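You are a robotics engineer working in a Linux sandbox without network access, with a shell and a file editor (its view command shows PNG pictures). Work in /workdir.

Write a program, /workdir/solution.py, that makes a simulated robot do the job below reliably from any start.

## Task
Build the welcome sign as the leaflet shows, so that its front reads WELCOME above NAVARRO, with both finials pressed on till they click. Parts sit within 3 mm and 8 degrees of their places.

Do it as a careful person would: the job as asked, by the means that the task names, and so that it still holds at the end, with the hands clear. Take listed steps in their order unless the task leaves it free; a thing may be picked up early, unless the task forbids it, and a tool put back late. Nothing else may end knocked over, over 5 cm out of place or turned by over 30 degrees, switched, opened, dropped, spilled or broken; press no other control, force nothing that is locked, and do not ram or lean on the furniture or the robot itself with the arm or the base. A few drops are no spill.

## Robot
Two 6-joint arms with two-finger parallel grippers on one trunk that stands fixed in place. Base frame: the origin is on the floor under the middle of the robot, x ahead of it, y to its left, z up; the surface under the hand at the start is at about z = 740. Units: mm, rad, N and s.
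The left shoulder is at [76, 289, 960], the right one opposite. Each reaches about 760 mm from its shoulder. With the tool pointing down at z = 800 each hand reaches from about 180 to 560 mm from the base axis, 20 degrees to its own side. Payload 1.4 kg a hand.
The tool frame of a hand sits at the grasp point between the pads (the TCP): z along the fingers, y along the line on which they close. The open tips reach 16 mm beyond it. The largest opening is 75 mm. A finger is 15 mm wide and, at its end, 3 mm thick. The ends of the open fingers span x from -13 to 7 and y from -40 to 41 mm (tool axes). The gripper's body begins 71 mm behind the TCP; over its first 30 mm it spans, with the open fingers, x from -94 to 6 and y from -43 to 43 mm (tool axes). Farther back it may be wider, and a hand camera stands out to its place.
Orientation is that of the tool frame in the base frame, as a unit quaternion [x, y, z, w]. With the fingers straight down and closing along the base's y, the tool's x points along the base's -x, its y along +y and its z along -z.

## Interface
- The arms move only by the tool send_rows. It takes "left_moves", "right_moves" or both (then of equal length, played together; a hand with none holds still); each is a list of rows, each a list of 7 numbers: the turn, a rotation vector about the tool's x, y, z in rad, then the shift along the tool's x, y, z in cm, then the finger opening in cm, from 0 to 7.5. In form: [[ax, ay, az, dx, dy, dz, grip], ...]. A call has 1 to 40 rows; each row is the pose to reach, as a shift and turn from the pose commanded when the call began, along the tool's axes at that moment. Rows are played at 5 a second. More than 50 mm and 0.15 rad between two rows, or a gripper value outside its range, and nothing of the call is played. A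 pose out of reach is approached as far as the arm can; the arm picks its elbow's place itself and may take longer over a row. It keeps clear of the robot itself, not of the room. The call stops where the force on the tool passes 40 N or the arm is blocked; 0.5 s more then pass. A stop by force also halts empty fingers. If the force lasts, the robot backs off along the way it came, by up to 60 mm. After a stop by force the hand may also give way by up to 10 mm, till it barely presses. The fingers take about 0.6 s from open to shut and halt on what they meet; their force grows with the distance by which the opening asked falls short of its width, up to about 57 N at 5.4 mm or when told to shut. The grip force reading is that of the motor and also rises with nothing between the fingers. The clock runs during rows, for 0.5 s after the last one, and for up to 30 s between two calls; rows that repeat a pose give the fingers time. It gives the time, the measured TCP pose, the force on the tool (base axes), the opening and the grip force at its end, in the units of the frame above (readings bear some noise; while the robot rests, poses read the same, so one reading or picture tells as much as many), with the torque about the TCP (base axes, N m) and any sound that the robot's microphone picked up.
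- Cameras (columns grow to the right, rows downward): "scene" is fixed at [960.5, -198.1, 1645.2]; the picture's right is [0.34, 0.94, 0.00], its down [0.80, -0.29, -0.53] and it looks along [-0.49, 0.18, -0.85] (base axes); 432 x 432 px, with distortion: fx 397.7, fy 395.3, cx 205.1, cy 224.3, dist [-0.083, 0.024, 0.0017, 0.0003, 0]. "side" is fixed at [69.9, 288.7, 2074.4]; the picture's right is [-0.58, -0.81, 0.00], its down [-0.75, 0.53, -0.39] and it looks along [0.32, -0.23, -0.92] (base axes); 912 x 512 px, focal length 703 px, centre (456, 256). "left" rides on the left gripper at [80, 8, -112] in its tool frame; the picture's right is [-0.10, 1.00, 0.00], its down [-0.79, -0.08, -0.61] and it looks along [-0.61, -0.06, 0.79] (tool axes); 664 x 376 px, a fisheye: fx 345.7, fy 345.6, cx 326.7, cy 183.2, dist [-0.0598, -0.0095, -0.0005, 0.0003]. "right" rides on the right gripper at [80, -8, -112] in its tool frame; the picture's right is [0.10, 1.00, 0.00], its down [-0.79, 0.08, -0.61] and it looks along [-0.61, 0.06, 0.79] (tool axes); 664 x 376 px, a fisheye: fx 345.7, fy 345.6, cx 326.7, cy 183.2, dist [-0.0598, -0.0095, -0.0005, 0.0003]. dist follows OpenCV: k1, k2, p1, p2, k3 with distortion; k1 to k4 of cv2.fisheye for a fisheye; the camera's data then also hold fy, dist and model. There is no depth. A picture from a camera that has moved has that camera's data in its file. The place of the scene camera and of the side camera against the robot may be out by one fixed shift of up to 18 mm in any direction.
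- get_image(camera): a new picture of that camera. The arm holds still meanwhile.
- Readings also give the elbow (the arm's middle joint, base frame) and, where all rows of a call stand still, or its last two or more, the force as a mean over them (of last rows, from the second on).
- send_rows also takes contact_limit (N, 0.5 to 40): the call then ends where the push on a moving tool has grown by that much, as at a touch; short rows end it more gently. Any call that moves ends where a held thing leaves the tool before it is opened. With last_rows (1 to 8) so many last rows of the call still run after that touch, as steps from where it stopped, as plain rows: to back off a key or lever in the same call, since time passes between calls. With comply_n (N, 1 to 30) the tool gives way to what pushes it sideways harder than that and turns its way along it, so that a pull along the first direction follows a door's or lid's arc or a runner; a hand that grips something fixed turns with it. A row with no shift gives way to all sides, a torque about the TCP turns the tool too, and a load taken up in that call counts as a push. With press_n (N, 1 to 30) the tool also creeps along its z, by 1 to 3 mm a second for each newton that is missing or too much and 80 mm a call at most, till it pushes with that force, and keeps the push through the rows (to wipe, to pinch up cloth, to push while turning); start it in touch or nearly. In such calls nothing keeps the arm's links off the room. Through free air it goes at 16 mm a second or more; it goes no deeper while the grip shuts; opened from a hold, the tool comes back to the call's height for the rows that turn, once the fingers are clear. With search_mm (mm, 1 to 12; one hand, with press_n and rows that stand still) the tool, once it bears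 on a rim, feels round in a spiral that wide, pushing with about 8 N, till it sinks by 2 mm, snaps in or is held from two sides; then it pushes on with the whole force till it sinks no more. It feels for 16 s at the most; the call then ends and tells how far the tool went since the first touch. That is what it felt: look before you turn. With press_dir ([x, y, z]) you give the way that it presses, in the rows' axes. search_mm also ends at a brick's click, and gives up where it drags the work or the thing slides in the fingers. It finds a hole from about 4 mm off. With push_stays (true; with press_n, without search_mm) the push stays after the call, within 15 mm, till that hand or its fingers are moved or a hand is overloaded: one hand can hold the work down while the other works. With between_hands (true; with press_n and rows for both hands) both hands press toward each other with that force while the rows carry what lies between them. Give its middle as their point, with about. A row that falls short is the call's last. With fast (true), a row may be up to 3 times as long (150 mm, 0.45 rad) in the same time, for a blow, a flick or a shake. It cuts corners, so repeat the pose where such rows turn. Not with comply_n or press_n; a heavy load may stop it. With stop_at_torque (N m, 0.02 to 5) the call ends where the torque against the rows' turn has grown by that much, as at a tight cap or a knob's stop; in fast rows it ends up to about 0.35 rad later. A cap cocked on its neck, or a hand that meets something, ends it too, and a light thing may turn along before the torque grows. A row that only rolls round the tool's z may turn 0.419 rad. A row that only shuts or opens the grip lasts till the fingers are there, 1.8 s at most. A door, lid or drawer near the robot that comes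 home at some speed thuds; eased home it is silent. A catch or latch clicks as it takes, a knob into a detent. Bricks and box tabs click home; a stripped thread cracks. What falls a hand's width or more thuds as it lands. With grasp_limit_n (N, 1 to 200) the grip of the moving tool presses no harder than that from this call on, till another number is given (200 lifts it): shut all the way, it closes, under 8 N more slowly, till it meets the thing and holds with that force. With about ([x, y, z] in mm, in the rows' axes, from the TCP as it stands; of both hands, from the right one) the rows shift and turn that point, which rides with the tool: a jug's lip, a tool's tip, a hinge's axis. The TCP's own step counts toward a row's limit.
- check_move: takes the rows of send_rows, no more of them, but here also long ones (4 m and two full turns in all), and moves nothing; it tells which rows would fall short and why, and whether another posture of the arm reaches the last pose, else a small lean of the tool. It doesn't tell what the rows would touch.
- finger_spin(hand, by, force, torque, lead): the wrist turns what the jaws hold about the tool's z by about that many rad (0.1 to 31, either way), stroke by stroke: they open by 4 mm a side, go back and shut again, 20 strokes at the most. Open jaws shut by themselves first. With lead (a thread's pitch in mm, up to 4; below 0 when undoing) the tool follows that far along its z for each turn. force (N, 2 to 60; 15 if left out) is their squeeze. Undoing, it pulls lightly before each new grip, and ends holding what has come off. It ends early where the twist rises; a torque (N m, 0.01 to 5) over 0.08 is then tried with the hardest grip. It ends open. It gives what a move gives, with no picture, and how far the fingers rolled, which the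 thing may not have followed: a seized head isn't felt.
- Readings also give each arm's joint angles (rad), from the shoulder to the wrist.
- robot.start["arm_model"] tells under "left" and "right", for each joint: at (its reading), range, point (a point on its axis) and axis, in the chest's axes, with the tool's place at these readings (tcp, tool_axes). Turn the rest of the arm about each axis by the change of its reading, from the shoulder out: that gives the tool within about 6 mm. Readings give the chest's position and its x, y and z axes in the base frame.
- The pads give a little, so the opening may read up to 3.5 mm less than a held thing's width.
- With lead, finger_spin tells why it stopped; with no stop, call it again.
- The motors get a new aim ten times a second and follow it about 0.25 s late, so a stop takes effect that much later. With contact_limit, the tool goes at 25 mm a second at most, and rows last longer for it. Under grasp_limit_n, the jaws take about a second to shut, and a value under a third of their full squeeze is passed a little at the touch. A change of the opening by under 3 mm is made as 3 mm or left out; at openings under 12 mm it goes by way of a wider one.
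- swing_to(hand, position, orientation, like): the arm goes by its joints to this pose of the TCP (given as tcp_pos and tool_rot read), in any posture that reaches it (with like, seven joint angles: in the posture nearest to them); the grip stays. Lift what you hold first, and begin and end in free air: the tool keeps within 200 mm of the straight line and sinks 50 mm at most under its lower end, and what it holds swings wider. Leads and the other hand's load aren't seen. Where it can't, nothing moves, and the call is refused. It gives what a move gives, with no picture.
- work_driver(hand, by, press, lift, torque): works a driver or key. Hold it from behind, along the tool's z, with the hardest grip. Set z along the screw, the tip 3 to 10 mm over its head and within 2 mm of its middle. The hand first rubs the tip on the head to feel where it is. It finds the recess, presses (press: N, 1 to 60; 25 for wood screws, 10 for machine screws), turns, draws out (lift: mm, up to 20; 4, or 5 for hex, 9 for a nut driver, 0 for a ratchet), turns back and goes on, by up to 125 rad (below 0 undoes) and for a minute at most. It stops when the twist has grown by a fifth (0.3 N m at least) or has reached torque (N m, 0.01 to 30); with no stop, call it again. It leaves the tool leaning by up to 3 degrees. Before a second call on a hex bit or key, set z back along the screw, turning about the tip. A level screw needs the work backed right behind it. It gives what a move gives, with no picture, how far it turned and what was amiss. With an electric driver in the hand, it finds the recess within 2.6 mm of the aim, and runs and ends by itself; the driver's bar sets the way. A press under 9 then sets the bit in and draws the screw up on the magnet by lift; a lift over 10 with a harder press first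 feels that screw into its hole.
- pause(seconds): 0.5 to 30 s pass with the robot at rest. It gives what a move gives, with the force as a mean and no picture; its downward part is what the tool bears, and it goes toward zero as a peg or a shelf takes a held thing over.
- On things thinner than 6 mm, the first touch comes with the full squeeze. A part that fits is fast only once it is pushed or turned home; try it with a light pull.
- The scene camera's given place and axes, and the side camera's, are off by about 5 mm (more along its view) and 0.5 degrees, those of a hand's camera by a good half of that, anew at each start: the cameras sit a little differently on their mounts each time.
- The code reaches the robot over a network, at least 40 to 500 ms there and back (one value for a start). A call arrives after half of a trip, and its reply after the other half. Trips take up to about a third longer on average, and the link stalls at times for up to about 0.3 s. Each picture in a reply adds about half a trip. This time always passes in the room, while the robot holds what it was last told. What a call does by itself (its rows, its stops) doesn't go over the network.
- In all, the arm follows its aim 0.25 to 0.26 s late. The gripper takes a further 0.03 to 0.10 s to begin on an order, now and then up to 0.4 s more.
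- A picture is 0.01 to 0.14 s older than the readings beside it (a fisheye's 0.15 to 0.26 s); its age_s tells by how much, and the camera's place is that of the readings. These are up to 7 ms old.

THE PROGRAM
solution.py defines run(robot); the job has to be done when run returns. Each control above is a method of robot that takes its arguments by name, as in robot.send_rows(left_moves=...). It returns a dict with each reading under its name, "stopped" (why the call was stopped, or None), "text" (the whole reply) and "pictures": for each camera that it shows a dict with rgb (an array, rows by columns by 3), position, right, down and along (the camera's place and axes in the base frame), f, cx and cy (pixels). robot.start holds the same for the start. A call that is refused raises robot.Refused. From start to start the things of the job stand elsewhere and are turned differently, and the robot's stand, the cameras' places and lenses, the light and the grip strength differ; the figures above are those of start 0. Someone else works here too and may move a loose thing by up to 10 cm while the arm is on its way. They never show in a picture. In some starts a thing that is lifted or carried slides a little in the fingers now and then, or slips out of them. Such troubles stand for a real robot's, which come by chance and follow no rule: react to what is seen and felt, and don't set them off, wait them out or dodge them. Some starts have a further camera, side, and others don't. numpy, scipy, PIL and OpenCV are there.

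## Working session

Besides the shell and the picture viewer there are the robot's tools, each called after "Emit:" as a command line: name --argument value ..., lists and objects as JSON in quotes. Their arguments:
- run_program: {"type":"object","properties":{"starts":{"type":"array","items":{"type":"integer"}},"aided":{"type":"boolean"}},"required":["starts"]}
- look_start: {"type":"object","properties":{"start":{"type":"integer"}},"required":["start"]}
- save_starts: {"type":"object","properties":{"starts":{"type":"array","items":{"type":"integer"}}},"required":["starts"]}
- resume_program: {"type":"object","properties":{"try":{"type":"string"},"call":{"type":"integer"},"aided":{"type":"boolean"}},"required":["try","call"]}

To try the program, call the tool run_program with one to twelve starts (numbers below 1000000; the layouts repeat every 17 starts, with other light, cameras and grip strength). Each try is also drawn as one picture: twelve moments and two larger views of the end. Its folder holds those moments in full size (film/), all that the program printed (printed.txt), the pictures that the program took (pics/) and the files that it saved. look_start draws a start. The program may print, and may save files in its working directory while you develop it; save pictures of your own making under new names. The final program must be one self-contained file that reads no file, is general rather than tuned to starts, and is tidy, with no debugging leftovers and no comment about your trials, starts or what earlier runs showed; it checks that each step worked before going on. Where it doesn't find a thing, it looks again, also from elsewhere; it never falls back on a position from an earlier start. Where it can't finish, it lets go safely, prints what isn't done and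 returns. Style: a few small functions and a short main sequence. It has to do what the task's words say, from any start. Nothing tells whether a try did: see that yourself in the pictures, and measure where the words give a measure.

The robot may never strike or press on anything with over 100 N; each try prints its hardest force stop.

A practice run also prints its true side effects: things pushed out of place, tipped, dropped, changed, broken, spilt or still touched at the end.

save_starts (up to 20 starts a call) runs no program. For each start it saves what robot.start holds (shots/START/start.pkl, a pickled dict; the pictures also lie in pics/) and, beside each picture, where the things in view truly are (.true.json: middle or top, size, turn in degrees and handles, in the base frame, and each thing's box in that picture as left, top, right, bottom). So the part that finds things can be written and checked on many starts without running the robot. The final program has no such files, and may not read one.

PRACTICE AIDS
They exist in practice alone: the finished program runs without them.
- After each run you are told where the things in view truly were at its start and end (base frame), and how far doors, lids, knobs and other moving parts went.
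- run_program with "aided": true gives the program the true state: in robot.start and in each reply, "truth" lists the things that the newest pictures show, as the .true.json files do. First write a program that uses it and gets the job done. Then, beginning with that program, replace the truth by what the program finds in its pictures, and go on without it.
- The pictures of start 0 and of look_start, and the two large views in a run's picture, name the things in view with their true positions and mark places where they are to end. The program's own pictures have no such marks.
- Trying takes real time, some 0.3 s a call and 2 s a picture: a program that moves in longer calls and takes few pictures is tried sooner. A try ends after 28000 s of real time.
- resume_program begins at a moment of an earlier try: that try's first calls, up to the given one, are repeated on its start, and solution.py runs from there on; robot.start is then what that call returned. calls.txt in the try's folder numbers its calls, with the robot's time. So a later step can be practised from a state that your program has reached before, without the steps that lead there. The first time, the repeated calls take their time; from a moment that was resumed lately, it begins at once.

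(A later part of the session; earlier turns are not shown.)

Emit:
run_program --starts '[0,1,2,3,5,6]'

```text
start 0: the program ran to its end; ended at 1289 s after 617 calls; force stops 0; side effects: none; picture: runs/024_start0/film.png
truly, at the start (base frame, mm): sign base middle [576.0, 4.0, 753.0], turned -97.0 degrees; sign post middle [619.0, 319.0, 808.0], turned -104.0 degrees; sign post middle [602.0, 251.0, 808.0], turned -104.0 degrees; letter rail middle [365.0, -38.0, 751.0], turned -82.0 degrees; letter block middle [603.0, -322.0, 763.0], turned -83.0 degrees; letter block middle [514.0, 339.0, 763.0], turned -91.0 degrees; letter block middle [373.0, -401.0, 763.0], turned -73.0 degrees; letter block middle [320.0, 264.0, 763.0], turned -58.0 degrees; letter block middle [454.0, -175.0, 763.0], turned -63.0 degrees; letter block middle [503.0, 218.0, 763.0], turned -69.0 degrees; letter block middle [463.0, -269.0, 763.0], turned -80.0 degrees; letter block middle [464.0, 428.0, 763.0], turned -89.0 degrees; letter block middle [513.0, -247.0, 763.0], turned -61.0 degrees; letter block middle [375.0, 314.0, 763.0], turned -112.0 degrees; letter block middle [495.0, 284.0, 763.0], turned -103.0 degrees; letter block middle [583.0, -238.0, 763.0], turned -108.0 degrees
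truly, at the end (base frame, mm): sign base middle [455.0, 1.0, 753.0], turned -79.0 degrees; sign post middle [461.0, 154.0, 808.0], turned -79.0 degrees; sign post middle [516.0, -140.0, 808.0], turned -79.0 degrees; letter rail middle [488.0, 8.0, 843.0], turned -79.0 degrees; letter block middle [467.0, 120.0, 865.0], turned -79.0 degrees; letter block middle [474.0, 82.0, 865.0], turned -79.0 degrees; letter block middle [481.0, 45.0, 865.0], turned -80.0 degrees; letter block middle [488.0, 8.0, 865.0], turned -79.0 degrees; letter block middle [443.0, -118.0, 777.0], turned -79.0 degrees; letter block middle [502.0, -67.0, 865.0], turned -80.0 degrees; letter block middle [508.0, -105.0, 865.0], turned -79.0 degrees; letter block middle [401.0, 107.0, 777.0], turned -81.0 degrees; letter block middle [421.0, -5.0, 777.0], turned -81.0 degrees; letter block middle [415.0, 33.0, 777.0], turned -79.0 degrees; letter block middle [407.0, 70.0, 777.0], turned -80.0 degrees; letter block middle [436.0, -79.0, 777.0], turned -79.0 degrees
[615 1283s]    reads letter C C 0.41
The sign is built.

start 1: the program ran to its end; ended at 1438 s after 653 calls; force stops 0; side effects: none; picture: runs/024_start1/film.png
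truly, at the start (base frame, mm): sign base middle [529.0, 46.0, 753.0], turned -99.0 degrees; sign post middle [614.0, 416.0, 808.0], turned -90.0 degrees; sign post middle [614.0, 346.0, 808.0], turned -90.0 degrees; letter rail middle [382.0, 47.0, 751.0], turned -90.0 degrees; letter block middle [566.0, -339.0, 763.0], turned -112.0 degrees; letter block middle [530.0, 390.0, 763.0], turned -101.0 degrees; letter block middle [377.0, -264.0, 763.0], turned -71.0 degrees; letter block middle [405.0, 404.0, 763.0], turned -80.0 degrees; letter block middle [650.0, -85.0, 763.0], turned -64.0 degrees; letter block middle [618.0, 266.0, 763.0], turned -115.0 degrees; letter block middle [479.0, -226.0, 763.0], turned -105.0 degrees; letter block middle [484.0, 355.0, 763.0], turned -59.0 degrees; letter block middle [459.0, -300.0, 763.0], turned -62.0 degrees; letter block middle [320.0, 376.0, 763.0], turned -97.0 degrees; letter block middle [508.0, 272.0, 763.0], turned -93.0 degrees; letter block middle [649.0, -222.0, 763.0], turned -134.0 degrees
truly, at the end (base frame, mm): sign base middle [449.0, 15.0, 753.0], turned -88.0 degrees; sign post middle [477.0, 166.0, 808.0], turned -88.0 degrees; sign post middle [489.0, -133.0, 808.0], turned -178.0 degrees; letter rail middle [483.0, 17.0, 843.0], turned -88.0 degrees; letter block middle [478.0, 131.0, 865.0], turned -88.0 degrees; letter block middle [480.0, 93.0, 865.0], turned -88.0 degrees; letter block middle [481.0, 55.0, 865.0], turned -88.0 degrees; letter block middle [483.0, 18.0, 865.0], turned -87.0 degrees; letter block middle [419.0, -100.0, 777.0], turned -87.0 degrees; letter block middle [486.0, -58.0, 865.0], turned -89.0 degrees; letter block middle [488.0, -97.0, 865.0], turned -87.0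 degrees; letter block middle [411.0, 128.0, 777.0], turned -89.0 degrees; letter block middle [415.0, 14.0, 777.0], turned -89.0 degrees; letter block middle [414.0, 52.0, 777.0], turned -88.0 degrees; letter block middle [412.0, 90.0, 777.0], turned -89.0 degrees; letter block middle [419.0, -62.0, 777.0], turned -88.0 degrees
[144 260s] TROUBLE the letter V is not where it was
[321 679s] TROUBLE the rail is not where it was
[389 825s] TROUBLE the rail does not go into its place
[651 1432s]    reads letter W W 0.45
The sign is built.

start 2: the program ran to its end; ended at 1742 s after 689 calls; force stops 0; side effects: none; picture: runs/024_start2/film.png
truly, at the start (base frame, mm): sign base middle [505.0, 11.0, 753.0], turned -94.0 degrees; sign post middle [674.0, 288.0, 808.0], turned -66.0 degrees; sign post middle [703.0, 224.0, 808.0], turned -66.0 degrees; letter rail middle [375.0, 4.0, 751.0], turned -98.0 degrees; letter block middle [560.0, -369.0, 763.0], turned -114.0 degrees; letter block middle [505.0, 347.0, 763.0], turned -71.0 degrees; letter block middle [446.0, -428.0, 763.0], turned -63.0 degrees; letter block middle [402.0, 257.0, 763.0], turned -87.0 degrees; letter block middle [616.0, -173.0, 763.0], turned -83.0 degrees; letter block middle [485.0, 234.0, 763.0], turned -107.0 degrees; letter block middle [442.0, -274.0, 763.0], turned -107.0 degrees; letter block middle [578.0, 342.0, 763.0], turned -123.0 degrees; letter block middle [538.0, -226.0, 763.0], turned -61.0 degrees; letter block middle [324.0, 246.0, 763.0], turned -118.0 degrees; letter block middle [521.0, 292.0, 763.0], turned -61.0 degrees; letter block middle [444.0, -220.0, 763.0], turned -118.0 degrees
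truly, at the end (base frame, mm): sign base middle [439.0, 0.0, 753.0], turned -90.0 degrees; sign post middle [473.0, -150.0, 808.0], turned -90.0 degrees; sign post middle [473.0, 150.0, 808.0], turned -90.0 degrees; letter rail middle [472.0, 0.0, 843.0], turned -90.0 degrees; letter block middle [472.0, 114.0, 865.0], turned -90.0 degrees; letter block middle [473.0, 76.0, 865.0], turned -90.0 degrees; letter block middle [472.0, 38.0, 865.0], turned -91.0 degrees; letter block middle [473.0, 1.0, 865.0], turned -90.0 degrees; letter block middle [405.0, -114.0, 777.0], turned -90.0 degrees; letter block middle [472.0, -75.0, 865.0], turned -91.0 degrees; letter block middle [472.0, -114.0, 865.0], turned -90.0 degrees; letter block middle [405.0, 115.0, 777.0], turned -92.0 degrees; letter block middle [405.0, 1.0, 777.0], turned -92.0 degrees; letter block middle [405.0, 39.0, 777.0], turned -91.0 degrees; letter block middle [405.0, 77.0, 777.0], turned -91.0 degrees; letter block middle [405.0, -75.0, 777.0], turned -92.0 degrees
[362 843s] TROUBLE the post does not go into its place
[687 1735s]    reads letter C C 0.53
The sign is built.

start 3: the program ran to its end; ended at 322 s after 202 calls; force stops 0; side effects: none; picture: runs/024_start3/film.png
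truly, at the start (base frame, mm): sign base middle [518.0, -51.0, 753.0], turned -94.0 degrees; sign post middle [567.0, 251.0, 808.0], turned -97.0 degrees; sign post middle [558.0, 182.0, 808.0], turned -97.0 degrees; letter rail middle [337.0, -97.0, 751.0], turned -102.0 degrees; letter block middle [583.0, -372.0, 763.0], turned -100.0 degrees; letter block middle [434.0, 279.0, 763.0], turned -109.0 degrees; letter block middle [330.0, -460.0, 763.0], turned -110.0 degrees; letter block middle [275.0, 141.0, 763.0], turned -55.0 degrees; letter block middle [428.0, -291.0, 763.0], turned -78.0 degrees; letter block middle [437.0, 197.0, 763.0], turned -86.0 degrees; letter block middle [258.0, -282.0, 763.0], turned -74.0 degrees; letter block middle [374.0, 379.0, 763.0], turned -117.0 degrees; letter block middle [398.0, -348.0, 763.0], turned -90.0 degrees; letter block middle [297.0, 307.0, 763.0], turned -105.0 degrees; letter block middle [485.0, 236.0, 763.0], turned -66.0 degrees; letter block middle [526.0, -309.0, 763.0], turned -122.0 degrees
truly, at the end (base frame, mm): sign base middle [518.0, -51.0, 753.0], turned -94.0 degrees; sign post middle [567.0, 251.0, 808.0], turned -97.0 degrees; sign post middle [558.0, 182.0, 808.0], turned -97.0 degrees; letter rail middle [337.0, -97.0, 751.0], turned -102.0 degrees; letter block middle [583.0, -372.0, 763.0], turned -100.0 degrees; letter block middle [434.0, 279.0, 763.0], turned -109.0 degrees; letter block middle [330.0, -460.0, 763.0], turned -110.0 degrees; letter block middle [275.0, 141.0, 763.0], turned -55.0 degrees; letter block middle [428.0, -291.0, 763.0], turned -78.0 degrees; letter block middle [437.0, 197.0, 763.0], turned -86.0 degrees; letter block middle [258.0, -282.0, 763.0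], turned -74.0 degrees; letter block middle [374.0, 379.0, 763.0], turned -117.0 degrees; letter block middle [398.0, -348.0, 763.0], turned -90.0 degrees; letter block middle [297.0, 307.0, 763.0], turned -105.0 degrees; letter block middle [485.0, 236.0, 763.0], turned -66.0 degrees; letter block middle [526.0, -309.0, 763.0], turned -122.0 degrees
[140 210s] found letter [363.9 380.2 739.9]/-118.0/0.0
The sign is not done: could not find every letter. Still to be put in: letter N, letter A, letter V, letter A, letter R, letter R, letter O, post, pos

start 5: the program ran to its end; ended at 1385 s after 624 calls; force stops 0; side effects: none; picture: runs/024_start5/film.png
truly, at the start (base frame, mm): sign base middle [559.0, 114.0, 753.0], turned -92.0 degrees; sign post middle [758.0, 407.0, 808.0], turned -61.0 degrees; sign post middle [792.0, 346.0, 808.0], turned -61.0 degrees; letter rail middle [418.0, 37.0, 751.0], turned -74.0 degrees; letter block middle [529.0, -286.0, 763.0], turned -56.0 degrees; letter block middle [611.0, 392.0, 763.0], turned -78.0 degrees; letter block middle [531.0, -341.0, 763.0], turned -105.0 degrees; letter block middle [469.0, 286.0, 763.0], turned -94.0 degrees; letter block middle [532.0, -153.0, 763.0], turned -78.0 degrees; letter block middle [663.0, 295.0, 763.0], turned -75.0 degrees; letter block middle [443.0, -182.0, 763.0], turned -103.0 degrees; letter block middle [452.0, 422.0, 763.0], turned -90.0 degrees; letter block middle [450.0, -237.0, 763.0], turned -76.0 degrees; letter block middle [480.0, 476.0, 763.0], turned -81.0 degrees; letter block middle [444.0, 363.0, 763.0], turned -85.0 degrees; letter block middle [654.0, -155.0, 763.0], turned -126.0 degrees
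truly, at the end (base frame, mm): sign base middle [450.0, 46.0, 753.0], turned -95.0 degrees; sign post middle [471.0, -106.0, 808.0], turned 175.0 degrees; sign post middle [497.0, 193.0, 808.0], turned -95.0 degrees; letter rail middle [483.0, 44.0, 843.0], turned -95.0 degrees; letter block middle [493.0, 158.0, 865.0], turned -95.0 degrees; letter block middle [490.0, 120.0, 865.0], turned -95.0 degrees; letter block middle [486.0, 82.0, 865.0], turned -95.0 degrees; letter block middle [483.0, 44.0, 865.0], turned -95.0 degrees; letter block middle [406.0, -65.0, 777.0], turned -94.0 degrees; letter block middle [477.0, -31.0, 865.0], turned -95.0 degrees; letter block middle [474.0, -69.0, 865.0], turned -95.0 degrees; letter block middle [426.0, 163.0, 777.0], turned -95.0 degrees; letter block middle [416.0, 50.0, 777.0], turned -97.0 degrees; letter block middle [420.0, 88.0, 777.0], turned -96.0 degrees; letter block middle [423.0, 125.0, 777.0], turned -95.0 degrees; letter block middle [410.0, -26.0, 777.0], turned -96.0 degrees
[587 1298s] TROUBLE the letter E does not sit right
[622 1379s]    reads letter M M 0.39
The sign is built.

start 6: the program ran to its end; ended at 348 s after 164 calls; force stops 0; side effects: none; picture: runs/024_start6/film.png
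truly, at the start (base frame, mm): sign base middle [534.0, 100.0, 753.0], turned -80.0 degrees; sign post middle [706.0, 401.0, 808.0], turned -65.0 degrees; sign post middle [735.0, 338.0, 808.0], turned -65.0 degrees; letter rail middle [369.0, 12.0, 751.0], turned -95.0 degrees; letter block middle [606.0, -282.0, 763.0], turned -58.0 degrees; letter block middle [598.0, 350.0, 763.0], turned -59.0 degrees; letter block middle [476.0, -289.0, 763.0], turned -82.0 degrees; letter block middle [301.0, 385.0, 763.0], turned -101.0 degrees; letter block middle [482.0, -133.0, 763.0], turned -80.0 degrees; letter block middle [539.0, 326.0, 763.0], turned -53.0 degrees; letter block middle [565.0, -184.0, 763.0], turned -102.0 degrees; letter block middle [601.0, 458.0, 763.0], turned -124.0 degrees; letter block middle [432.0, -264.0, 763.0], turned -96.0 degrees; letter block middle [444.0, 486.0, 763.0], turned -63.0 degrees; letter block middle [510.0, 385.0, 763.0], turned -105.0 degrees; letter block middle [566.0, -116.0, 763.0], turned -120.0 degrees
truly, at the end (base frame, mm): sign base middle [472.0, 83.0, 753.0], turned -87.0 degrees; sign post middle [706.0, 401.0, 808.0], turned -65.0 degrees; sign post middle [735.0, 338.0, 808.0], turned -65.0 degrees; letter rail middle [369.0, 12.0, 751.0], turned -95.0 degrees; letter block middle [606.0, -282.0, 763.0], turned -58.0 degrees; letter block middle [598.0, 350.0, 763.0], turned -59.0 degrees; letter block middle [476.0, -289.0, 763.0], turned -82.0 degrees; letter block middle [301.0, 385.0, 763.0], turned -101.0 degrees; letter block middle [482.0, -133.0, 763.0], turned -80.0 degrees; letter block middle [539.0, 326.0, 763.0], turned -53.0 degrees; letter block middle [565.0, -184.0, 763.0], turned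 -102.0 degrees; letter block middle [433.0, 196.0, 777.0], turned -89.0 degrees; letter block middle [434.0, 158.0, 777.0], turned -88.0 degrees; letter block middle [436.0, 119.0, 777.0], turned -87.0 degrees; letter block middle [510.0, 385.0, 763.0], turned -105.0 degrees; letter block middle [566.0, -116.0, 763.0], turned -120.0 degrees
[162 337s] == advance 16
The sign is not done: no hand can bring the letter A to its place. Still to be put in: letter A, letter R, letter R, letter O, post, post, rail, finia
```

```bash
cd /workdir; wc -l src/*.py; ls runs | tail -20
```

```text
  150 src/10_geometry.py
  192 src/20_parts.py
  210 src/30_vision.py
   39 src/33_read.py
  119 src/35_find.py
  153 src/40_arm.py
   97 src/45_calibrate.py
  189 src/50_scene.py
  190 src/60_plan.py
  242 src/70_moves.py
  120 src/80_main.py
 1701 total
013_start4
013_start5
013_start6
014_start4
015_start4
016_start0
016_start4
017_start4
018_start4
019_start4
020_start4
021_start4
022_start4
023_start4
024_start0
024_start1
024_start2
024_start3
024_start5
024_start6
```

```bash
cd /workdir; cat src/00* 2>/dev/null; cat src/10_geometry.py src/20_parts.py
```

```text
"""Builds the welcome sign: WELCOME on the rail above NAVARRO on the base.

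The arms first calibrate themselves on the sign's base. Every part is then found by fitting
its edges in the hand cameras, before it is taken, while it is held and after it is let go.
Lengths are in mm, poses are 4 x 4 matrices in the robot's base frame.
"""
import contextlib
import functools
import itertools

import cv2
import numpy as np
from scipy.optimize import least_squares, linear_sum_assignment
from scipy.spatial.transform import Rotation

cv2.setNumThreads(1)

TABLE = 740.0
DICE = np.random.default_rng(0)


class Trouble(Exception):
    """A step did not work out, and is worth another try."""


class Stuck(Exception):
    """The job cannot be taken further."""


LIMIT = [10]


def log(*words):
    pass


# ---------------------------------------------------------------- poses

def pose(R=np.eye(3), p=(0, 0, 0)):
    M = np.eye(4)
    M[:3, :3], M[:3, 3] = R, p
    return M


def shift(x=0.0, y=0.0, z=0.0):
    return pose(p=(x, y, z))


def turn(x=0.0, y=0.0, z=0.0):
    """A turn given as a rotation vector in degrees."""
    return pose(cv2.Rodrigues(np.radians([x, y, z]))[0])


def nudge(step):
    """The pose for a shift (mm) and a rotation vector (degrees)."""
    return shift(*step[:3]) @ turn(*step[3:6])


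def step_of(M):
    return np.r_[M[:3, 3], Rotation.from_matrix(M[:3, :3]).as_rotvec(degrees=True)]


def inv(M):
    return np.linalg.inv(M)


def apply(M, points):
    return np.asarray(points, float) @ M[:3, :3].T + M[:3, 3]


def unit(v):
    return v / np.maximum(np.linalg.norm(v, axis=-1, keepdims=True), 1e-9)


def heading(M):
    """The direction of a pose's x axis on the table, in degrees."""
    return np.degrees(np.arctan2(M[1, 0], M[0, 0]))


def tilt(M):
    return np.degrees(np.arccos(np.clip(M[2, 2], -1, 1)))


def level(M, z):
    """The pose set upright at a height."""
    return shift(*M[:2, 3], z) @ turn(z=heading(M))


def blend(A, B, t):
    """The pose a share t of the straight way from A to B."""
    spin = step_of(inv(A) @ B)[3:] * t
    return pose((A @ turn(*spin))[:3, :3], A[:3, 3] + (B[:3, 3] - A[:3, 3]) * t)


def aim(position, yaw=0.0, lean=0.0):
    """A tool pose that points down and leans outward, toward the direction yaw."""
    return shift(*position) @ turn(z=yaw) @ turn(y=180 - lean)


def ramp(x, low, high):
    return np.clip((x - low) / (high - low), 0, 1)


# ---------------------------------------------------------------- kinematics

UPPER_ARM, FOREARM, FOREARM_BEND = 264.0, np.hypot(245, 60), np.degrees(np.arctan2(60, 245))
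WRIST, REACH, CRANK = 74.0, 166.2, 44.0
JOINT_LOW = np.array([-110, -85, FOREARM_BEND + 14, -86, -85, -115])
JOINT_HIGH = np.array([110, 115, 170, 86, 85, 115])


def hinge(axis, degrees):
    """Turns about the x, y or z axis (0, 1 or 2), for one angle or many."""
    i, j, angle = (axis + 1) % 3, (axis + 2) % 3, np.radians(degrees)
    M = np.zeros(np.shape(angle) + (4, 4))
    M[..., i, i] = M[..., j, j] = np.cos(angle)
    M[..., j, i], M[..., i, j], M[..., axis, axis], M[..., 3, 3] = np.sin(angle), -np.sin(angle), 1, 1
    return M


LINKS = ((2, shift(20)), (1, shift(z=UPPER_ARM) @ turn(y=-90)), (1, shift(245, 0, 60)), (1, shift(WRIST)),
         (2, np.eye(4)), (0, shift(REACH, 0, -CRANK) @ turn(y=90)))


def forward(side, q):
    """Tool poses for joint angles in degrees (one set or many); side is 1 for the left arm, -1 for the right."""
    M = shift(60, 300 * side, 960)
    for joint, (axis, link) in enumerate(LINKS):
        M = M @ hinge(axis, q[..., joint]) @ link
    return M


def inverse(side, M):
    """Joint angles for tool poses (one or many); a pose too far away gives a stretched arm."""
    x, y, z, p = (M[..., :3, i] for i in range(4))
    wx, wy, wz = np.moveaxis(p - REACH * z - CRANK * x - [60, 300 * side, 960], -1, 0)
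    swing = np.arctan2(wy, wx)
    out = np.stack([np.cos(swing), np.sin(swing), 0 * swing], -1)
    across = np.cross([0, 0, 1], out)
    yaw = np.arcsin(np.clip((z * across).sum(-1), -1, 1))
    pitch = np.arctan2(-z[..., 2], (z * out).sum(-1))
    up = out * np.sin(pitch)[..., None] + np.cos(pitch)[..., None] * [0, 0, 1]
    roll = np.arctan2((y * up).sum(-1), -(x * up).sum(-1))
    r, h = np.hypot(wx, wy) - 20 - WRIST * np.cos(pitch), wz + WRIST * np.sin(pitch)
    bend = np.arccos(np.clip((r * r + h * h - UPPER_ARM ** 2 - FOREARM ** 2) / (2 * UPPER_ARM * FOREARM), -1, 1))
    lift = np.arctan2(r, h) - np.arctan2(FOREARM * np.sin(bend), UPPER_ARM + FOREARM * np.cos(bend))
    elbow = bend + np.radians(FOREARM_BEND)
    return np.degrees(np.stack([swing, lift, elbow, pitch - lift - elbow + np.pi / 2, yaw, roll], -1))


# ---------------------------------------------------------------- the parts

OUTLINE, CREASE, HOLE = range(3)
COLOURS = WHITE, WOOD, PALE, BRASS, GREEN, BLACK = range(6)
PITCH, SLOT, SLOT_DEPTH, POST_X, ROW_Y = 38.0, (32.8, 16.8), 12.0, 150.0, 34.0
TENON, SHOULDER, POST_TOP, PIN, PIN_END = 15.0, 81.0, 116.0, 4.9, 13.0
BALL, BALL_Z, COLLAR, COLLAR_Z = 12.0, 24.0, 10.5, 12.0
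FINGER = ((16, -2, 3), (0, -15, 5.7), (-11, -22, 7.6), (-45, -45, 23), (-72, -70, 36))  # z, back edge's x, thickness


def edge_rows(points, along, inward, kind, colour):
    """Edge samples as rows: point, direction, way into the face beside it, kind, colour of that face."""
    rows = np.empty((len(points), 11))
    rows[:, :3], rows[:, 3:6], rows[:, 6:9], rows[:, 9], rows[:, 10] = points, along, inward, kind, colour
    return rows


def line(a, b, inward, kind, colour, gap=3.0):
    a, b = np.array(a, float), np.array(b, float)
    length = np.linalg.norm(b - a)
    share = np.linspace(1.5 / length, 1 - 1.5 / length, int(np.clip(length / gap, 3, 45)))
    return edge_rows(a + share[:, None] * (b - a), (b - a) / length, inward, kind, colour)


def circle(count):
    angle = np.arange(count) * 2 * np.pi / count
    return np.c_[np.cos(angle), np.sin(angle), 0 * angle], np.c_[-np.sin(angle), np.cos(angle), 0 * angle]


class Box:
    def __init__(self, size, centre, colour):
        self.half, self.centre, self.colour = np.array(size) / 2, np.array(centre, float), colour

    def edges(self, eye):
        rows = []
        for (i, j), si, sj in itertools.product(((0, 1), (0, 2), (1, 2)), (-1, 1), (-1, 1)):
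            one, other, along = np.eye(3)[i] * si, np.eye(3)[j] * sj, np.eye(3)[3 - i - j] * self.half
            middle = self.centre + (one + other) * self.half
            facing = unit(eye - middle) @ np.c_[one, other]
            if facing.max() > 0 and not 0 < facing.min() < 0.08:
                inward = -other if facing[0] > facing[1] else -one
                rows.append(line(middle - along, middle + along, inward, int(facing.min() > 0), self.colour))
        return np.vstack(rows)


class Rod:
    """A cylinder along z."""

    def __init__(self, radius, low, high, colour, x=0.0, y=0.0):
        self.radius, self.colour = radius, colour
        self.half = np.array([0.85 * radius, 0.85 * radius, (high - low) / 2])
        self.centre = np.array([x, y, (low + high) / 2])

    def edges(self, eye):
        eye, up = eye - self.centre, self.half * [0, 0, 1]
        out, along = circle(20)
        near = (unit(eye - out * self.radius) * out).sum(1)
        rows = []
        for end in (-up, up):
            cap_seen = (eye - end) @ end > 0
            keep = (near < -0.2) if cap_seen else (near > 0.2)
            inward = -out[keep] if cap_seen else -unit(end)
            rows.append(edge_rows(self.centre + end + out[keep] * self.radius, along[keep], inward, OUTLINE, self.colour))
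        spread = np.arccos(min(self.radius / max(np.hypot(*eye[:2]), 1e-6), 1))
        for angle in np.arctan2(eye[1], eye[0]) + np.array([-spread, spread]):
            rim = np.array([np.cos(angle), np.sin(angle), 0]) * self.radius
            rows.append(line(self.centre + rim - up, self.centre + rim + up, -unit(rim), OUTLINE, self.colour, 2))
        return np.vstack(rows)


class Ball:
    def __init__(self, radius, z, colour):
        self.radius, self.colour = radius, colour
        self.half, self.centre = np.full(3, 0.72 * radius), np.array([0, 0, z])

    def edges(self, eye):
        way = unit(eye - self.centre)
        first = unit(np.cross(way, [0.3, 0.5, 0.8]))
        out, along = (v @ np.array([first, np.cross(way, first), way]) for v in circle(48))
        return edge_rows(self.centre + out * self.radius, along, -out, OUTLINE, self.colour)[out[:, 2] > -0.33]


def square_hole(x, y, size):
    corners = np.array([(-1, -1, 0), (1, -1, 0), (1, 1, 0), (-1, 1, 0)]) * [*size, 0] / 2 + [x, y, 0]
    return np.vstack([line(a, b, unit((a + b) / 2 - [x, y, 0]), HOLE, WOOD)
                      for a, b in zip(corners, np.roll(corners, -1, 0))])


def round_hole(x, radius):
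    out, along = circle(16)
    return edge_rows(out * radius + [x, 0, 0], along, out, HOLE, WOOD)


def skin(centre, half, gap):
    """Points on the surface of a box."""
    grid = np.array(list(itertools.product(*(np.linspace(-1, 1, int(2 * h / gap) + 2) for h in half))))
    return centre + grid[np.abs(grid).max(1) == 1] * half


class Shape:
    """A part's solids and the holes in its top. x runs along the rows, y to the sign's back, z up."""

    def __init__(self, name, solids, holes=(), symmetry=1):
        self.name, self.solids, self.holes = name, solids, list(holes)
        self.points = np.vstack([skin(solid.centre, solid.half, 14) for solid in solids])
        self.turns = np.array([turn(z=360 * i / symmetry) for i in range(symmetry)])

    def edges(self, eye):
        return np.vstack([solid.edges(eye) for solid in self.solids] + (self.holes if eye[2] > 0 else []))


class Fingers:
    """The outer edges and the ends of the wide open fingers, in the tool frame."""
    solids = []

    def edges(self, eye):
        rows = []
        for s in (-1, 1):
            end, knee, root = np.array([(6.5, 40.5, 15), (6.7, 45, -11.3), (7.1, 50.8, -26)]) * [1, s, 1]
            rows += [line(end, knee, [0, -s, 0], OUTLINE, BLACK, 1.5), line(knee, root, [0, -s, 0], OUTLINE, BLACK, 1.5),
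                     edge_rows(np.tile([6.5, 38.3 * s, 16], (4, 1)), [0, 1, 0], [0, 0, -1], OUTLINE, BLACK)]
        return np.vstack(rows)


def post_solids(x=0.0, y=0.0, z=0.0):
    return [Box((23.7, 23.7, SHOULDER - TENON), (x, y, z + (SHOULDER + TENON) / 2), WOOD),
            Box((15.6, 15.6, TENON), (x, y, z + TENON / 2), WOOD), Rod(PIN, z + SHOULDER, z + POST_TOP, PALE, x, y)]


BASE = Shape("base", [Box((344, 116, 26), (0, 0, -13), WOOD)],
             [square_hole(PITCH * i, -ROW_Y, SLOT) for i in range(-3, 4)]
             + [square_hole(x, ROW_Y, (16.4, 16.4)) for x in (-POST_X, POST_X)])
RAIL = Shape("rail", [Box((344, 32, 22), (0, 0, -11), WOOD)],
             [square_hole(PITCH * i, 0, SLOT) for i in range(-3, 4)] + [round_hole(x, 5.5) for x in (-POST_X, POST_X)], 2)
BLOCK = Shape("letter", [Box((31.8, 15.8, 45.8), (0, 0, 23), WHITE)])
POST = Shape("post", post_solids(), symmetry=4)
FINIAL = Shape("finial", [Ball(BALL, BALL_Z, BRASS), Rod(COLLAR, 0, COLLAR_Z, BRASS)], symmetry=24)
HOLDER = Shape("holder", [Box((140, 70, 24), (0, 0, 12), PALE)])
BASE_WITH_POSTS = Shape("base", BASE.solids + post_solids(-POST_X, ROW_Y, -TENON) + post_solids(POST_X, ROW_Y, -TENON))
RAIL_WITH_PINS = Shape("rail", RAIL.solids + [Rod(PIN, 0, PIN_END, PALE, x) for x in (-POST_X, POST_X)], RAIL.holes[:7])


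class Part:
    """A part and where it is: on its own, or against the part or the arm that holds it."""

    def __init__(self, shape, where, scores=None):
        self.shape, self.scores, self.letter, self.clicked = shape, scores, "", False
        self.put(where)

    def put(self, where, host=None):
        self.host, self.local = host, inv(host.pose) @ where if host else where

    @property
    def pose(self):
        return self.host.pose @ self.local if self.host else self.local

    @property
    def middle(self):
        return apply(self.pose, middle_of(self.shape))

    def __str__(self):
        return f"{self.shape.name} {self.letter}".strip()


def middle_of(shape):
    return shape.solids[0].centre if shape.solids else np.zeros(3)


def blocked(points, eye, parts):
    """Which of the points are hidden from the eye by these parts."""
    hidden = np.zeros(len(points), bool)
    for part in parts:
        into = inv(part.pose)
        start, way = apply(into, eye), (points - eye) @ into[:3, :3].T + 1e-9
        for solid in part.shape.solids:
            ends = (solid.centre - start + np.array([[[-1]], [[1]]]) * (solid.half - 0.3)) / way
            enter, leave = ends.min(0).max(1), ends.max(0).min(1)
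            hidden |= (enter < leave) & (enter < 1) & (leave > 0)
    return hidden


def distances(points, part):
    """How far each of the points lies outside a part."""
    local = apply(inv(part.pose), points)
    beyond = np.array([np.abs(local - solid.centre) - solid.half for solid in part.shape.solids])
    return (np.linalg.norm(np.maximum(beyond, 0), axis=-1) + np.minimum(beyond.max(-1), 0)).min(0)


def resting(shape, facing=np.eye(4)):
    """The pose of a part that rests on the origin, turned that way."""
    points = apply(facing, shape.points)
    return shift(*-(points.min(0) + points.max(0))[:2] / 2, -points[:, 2].min()) @ facing
```

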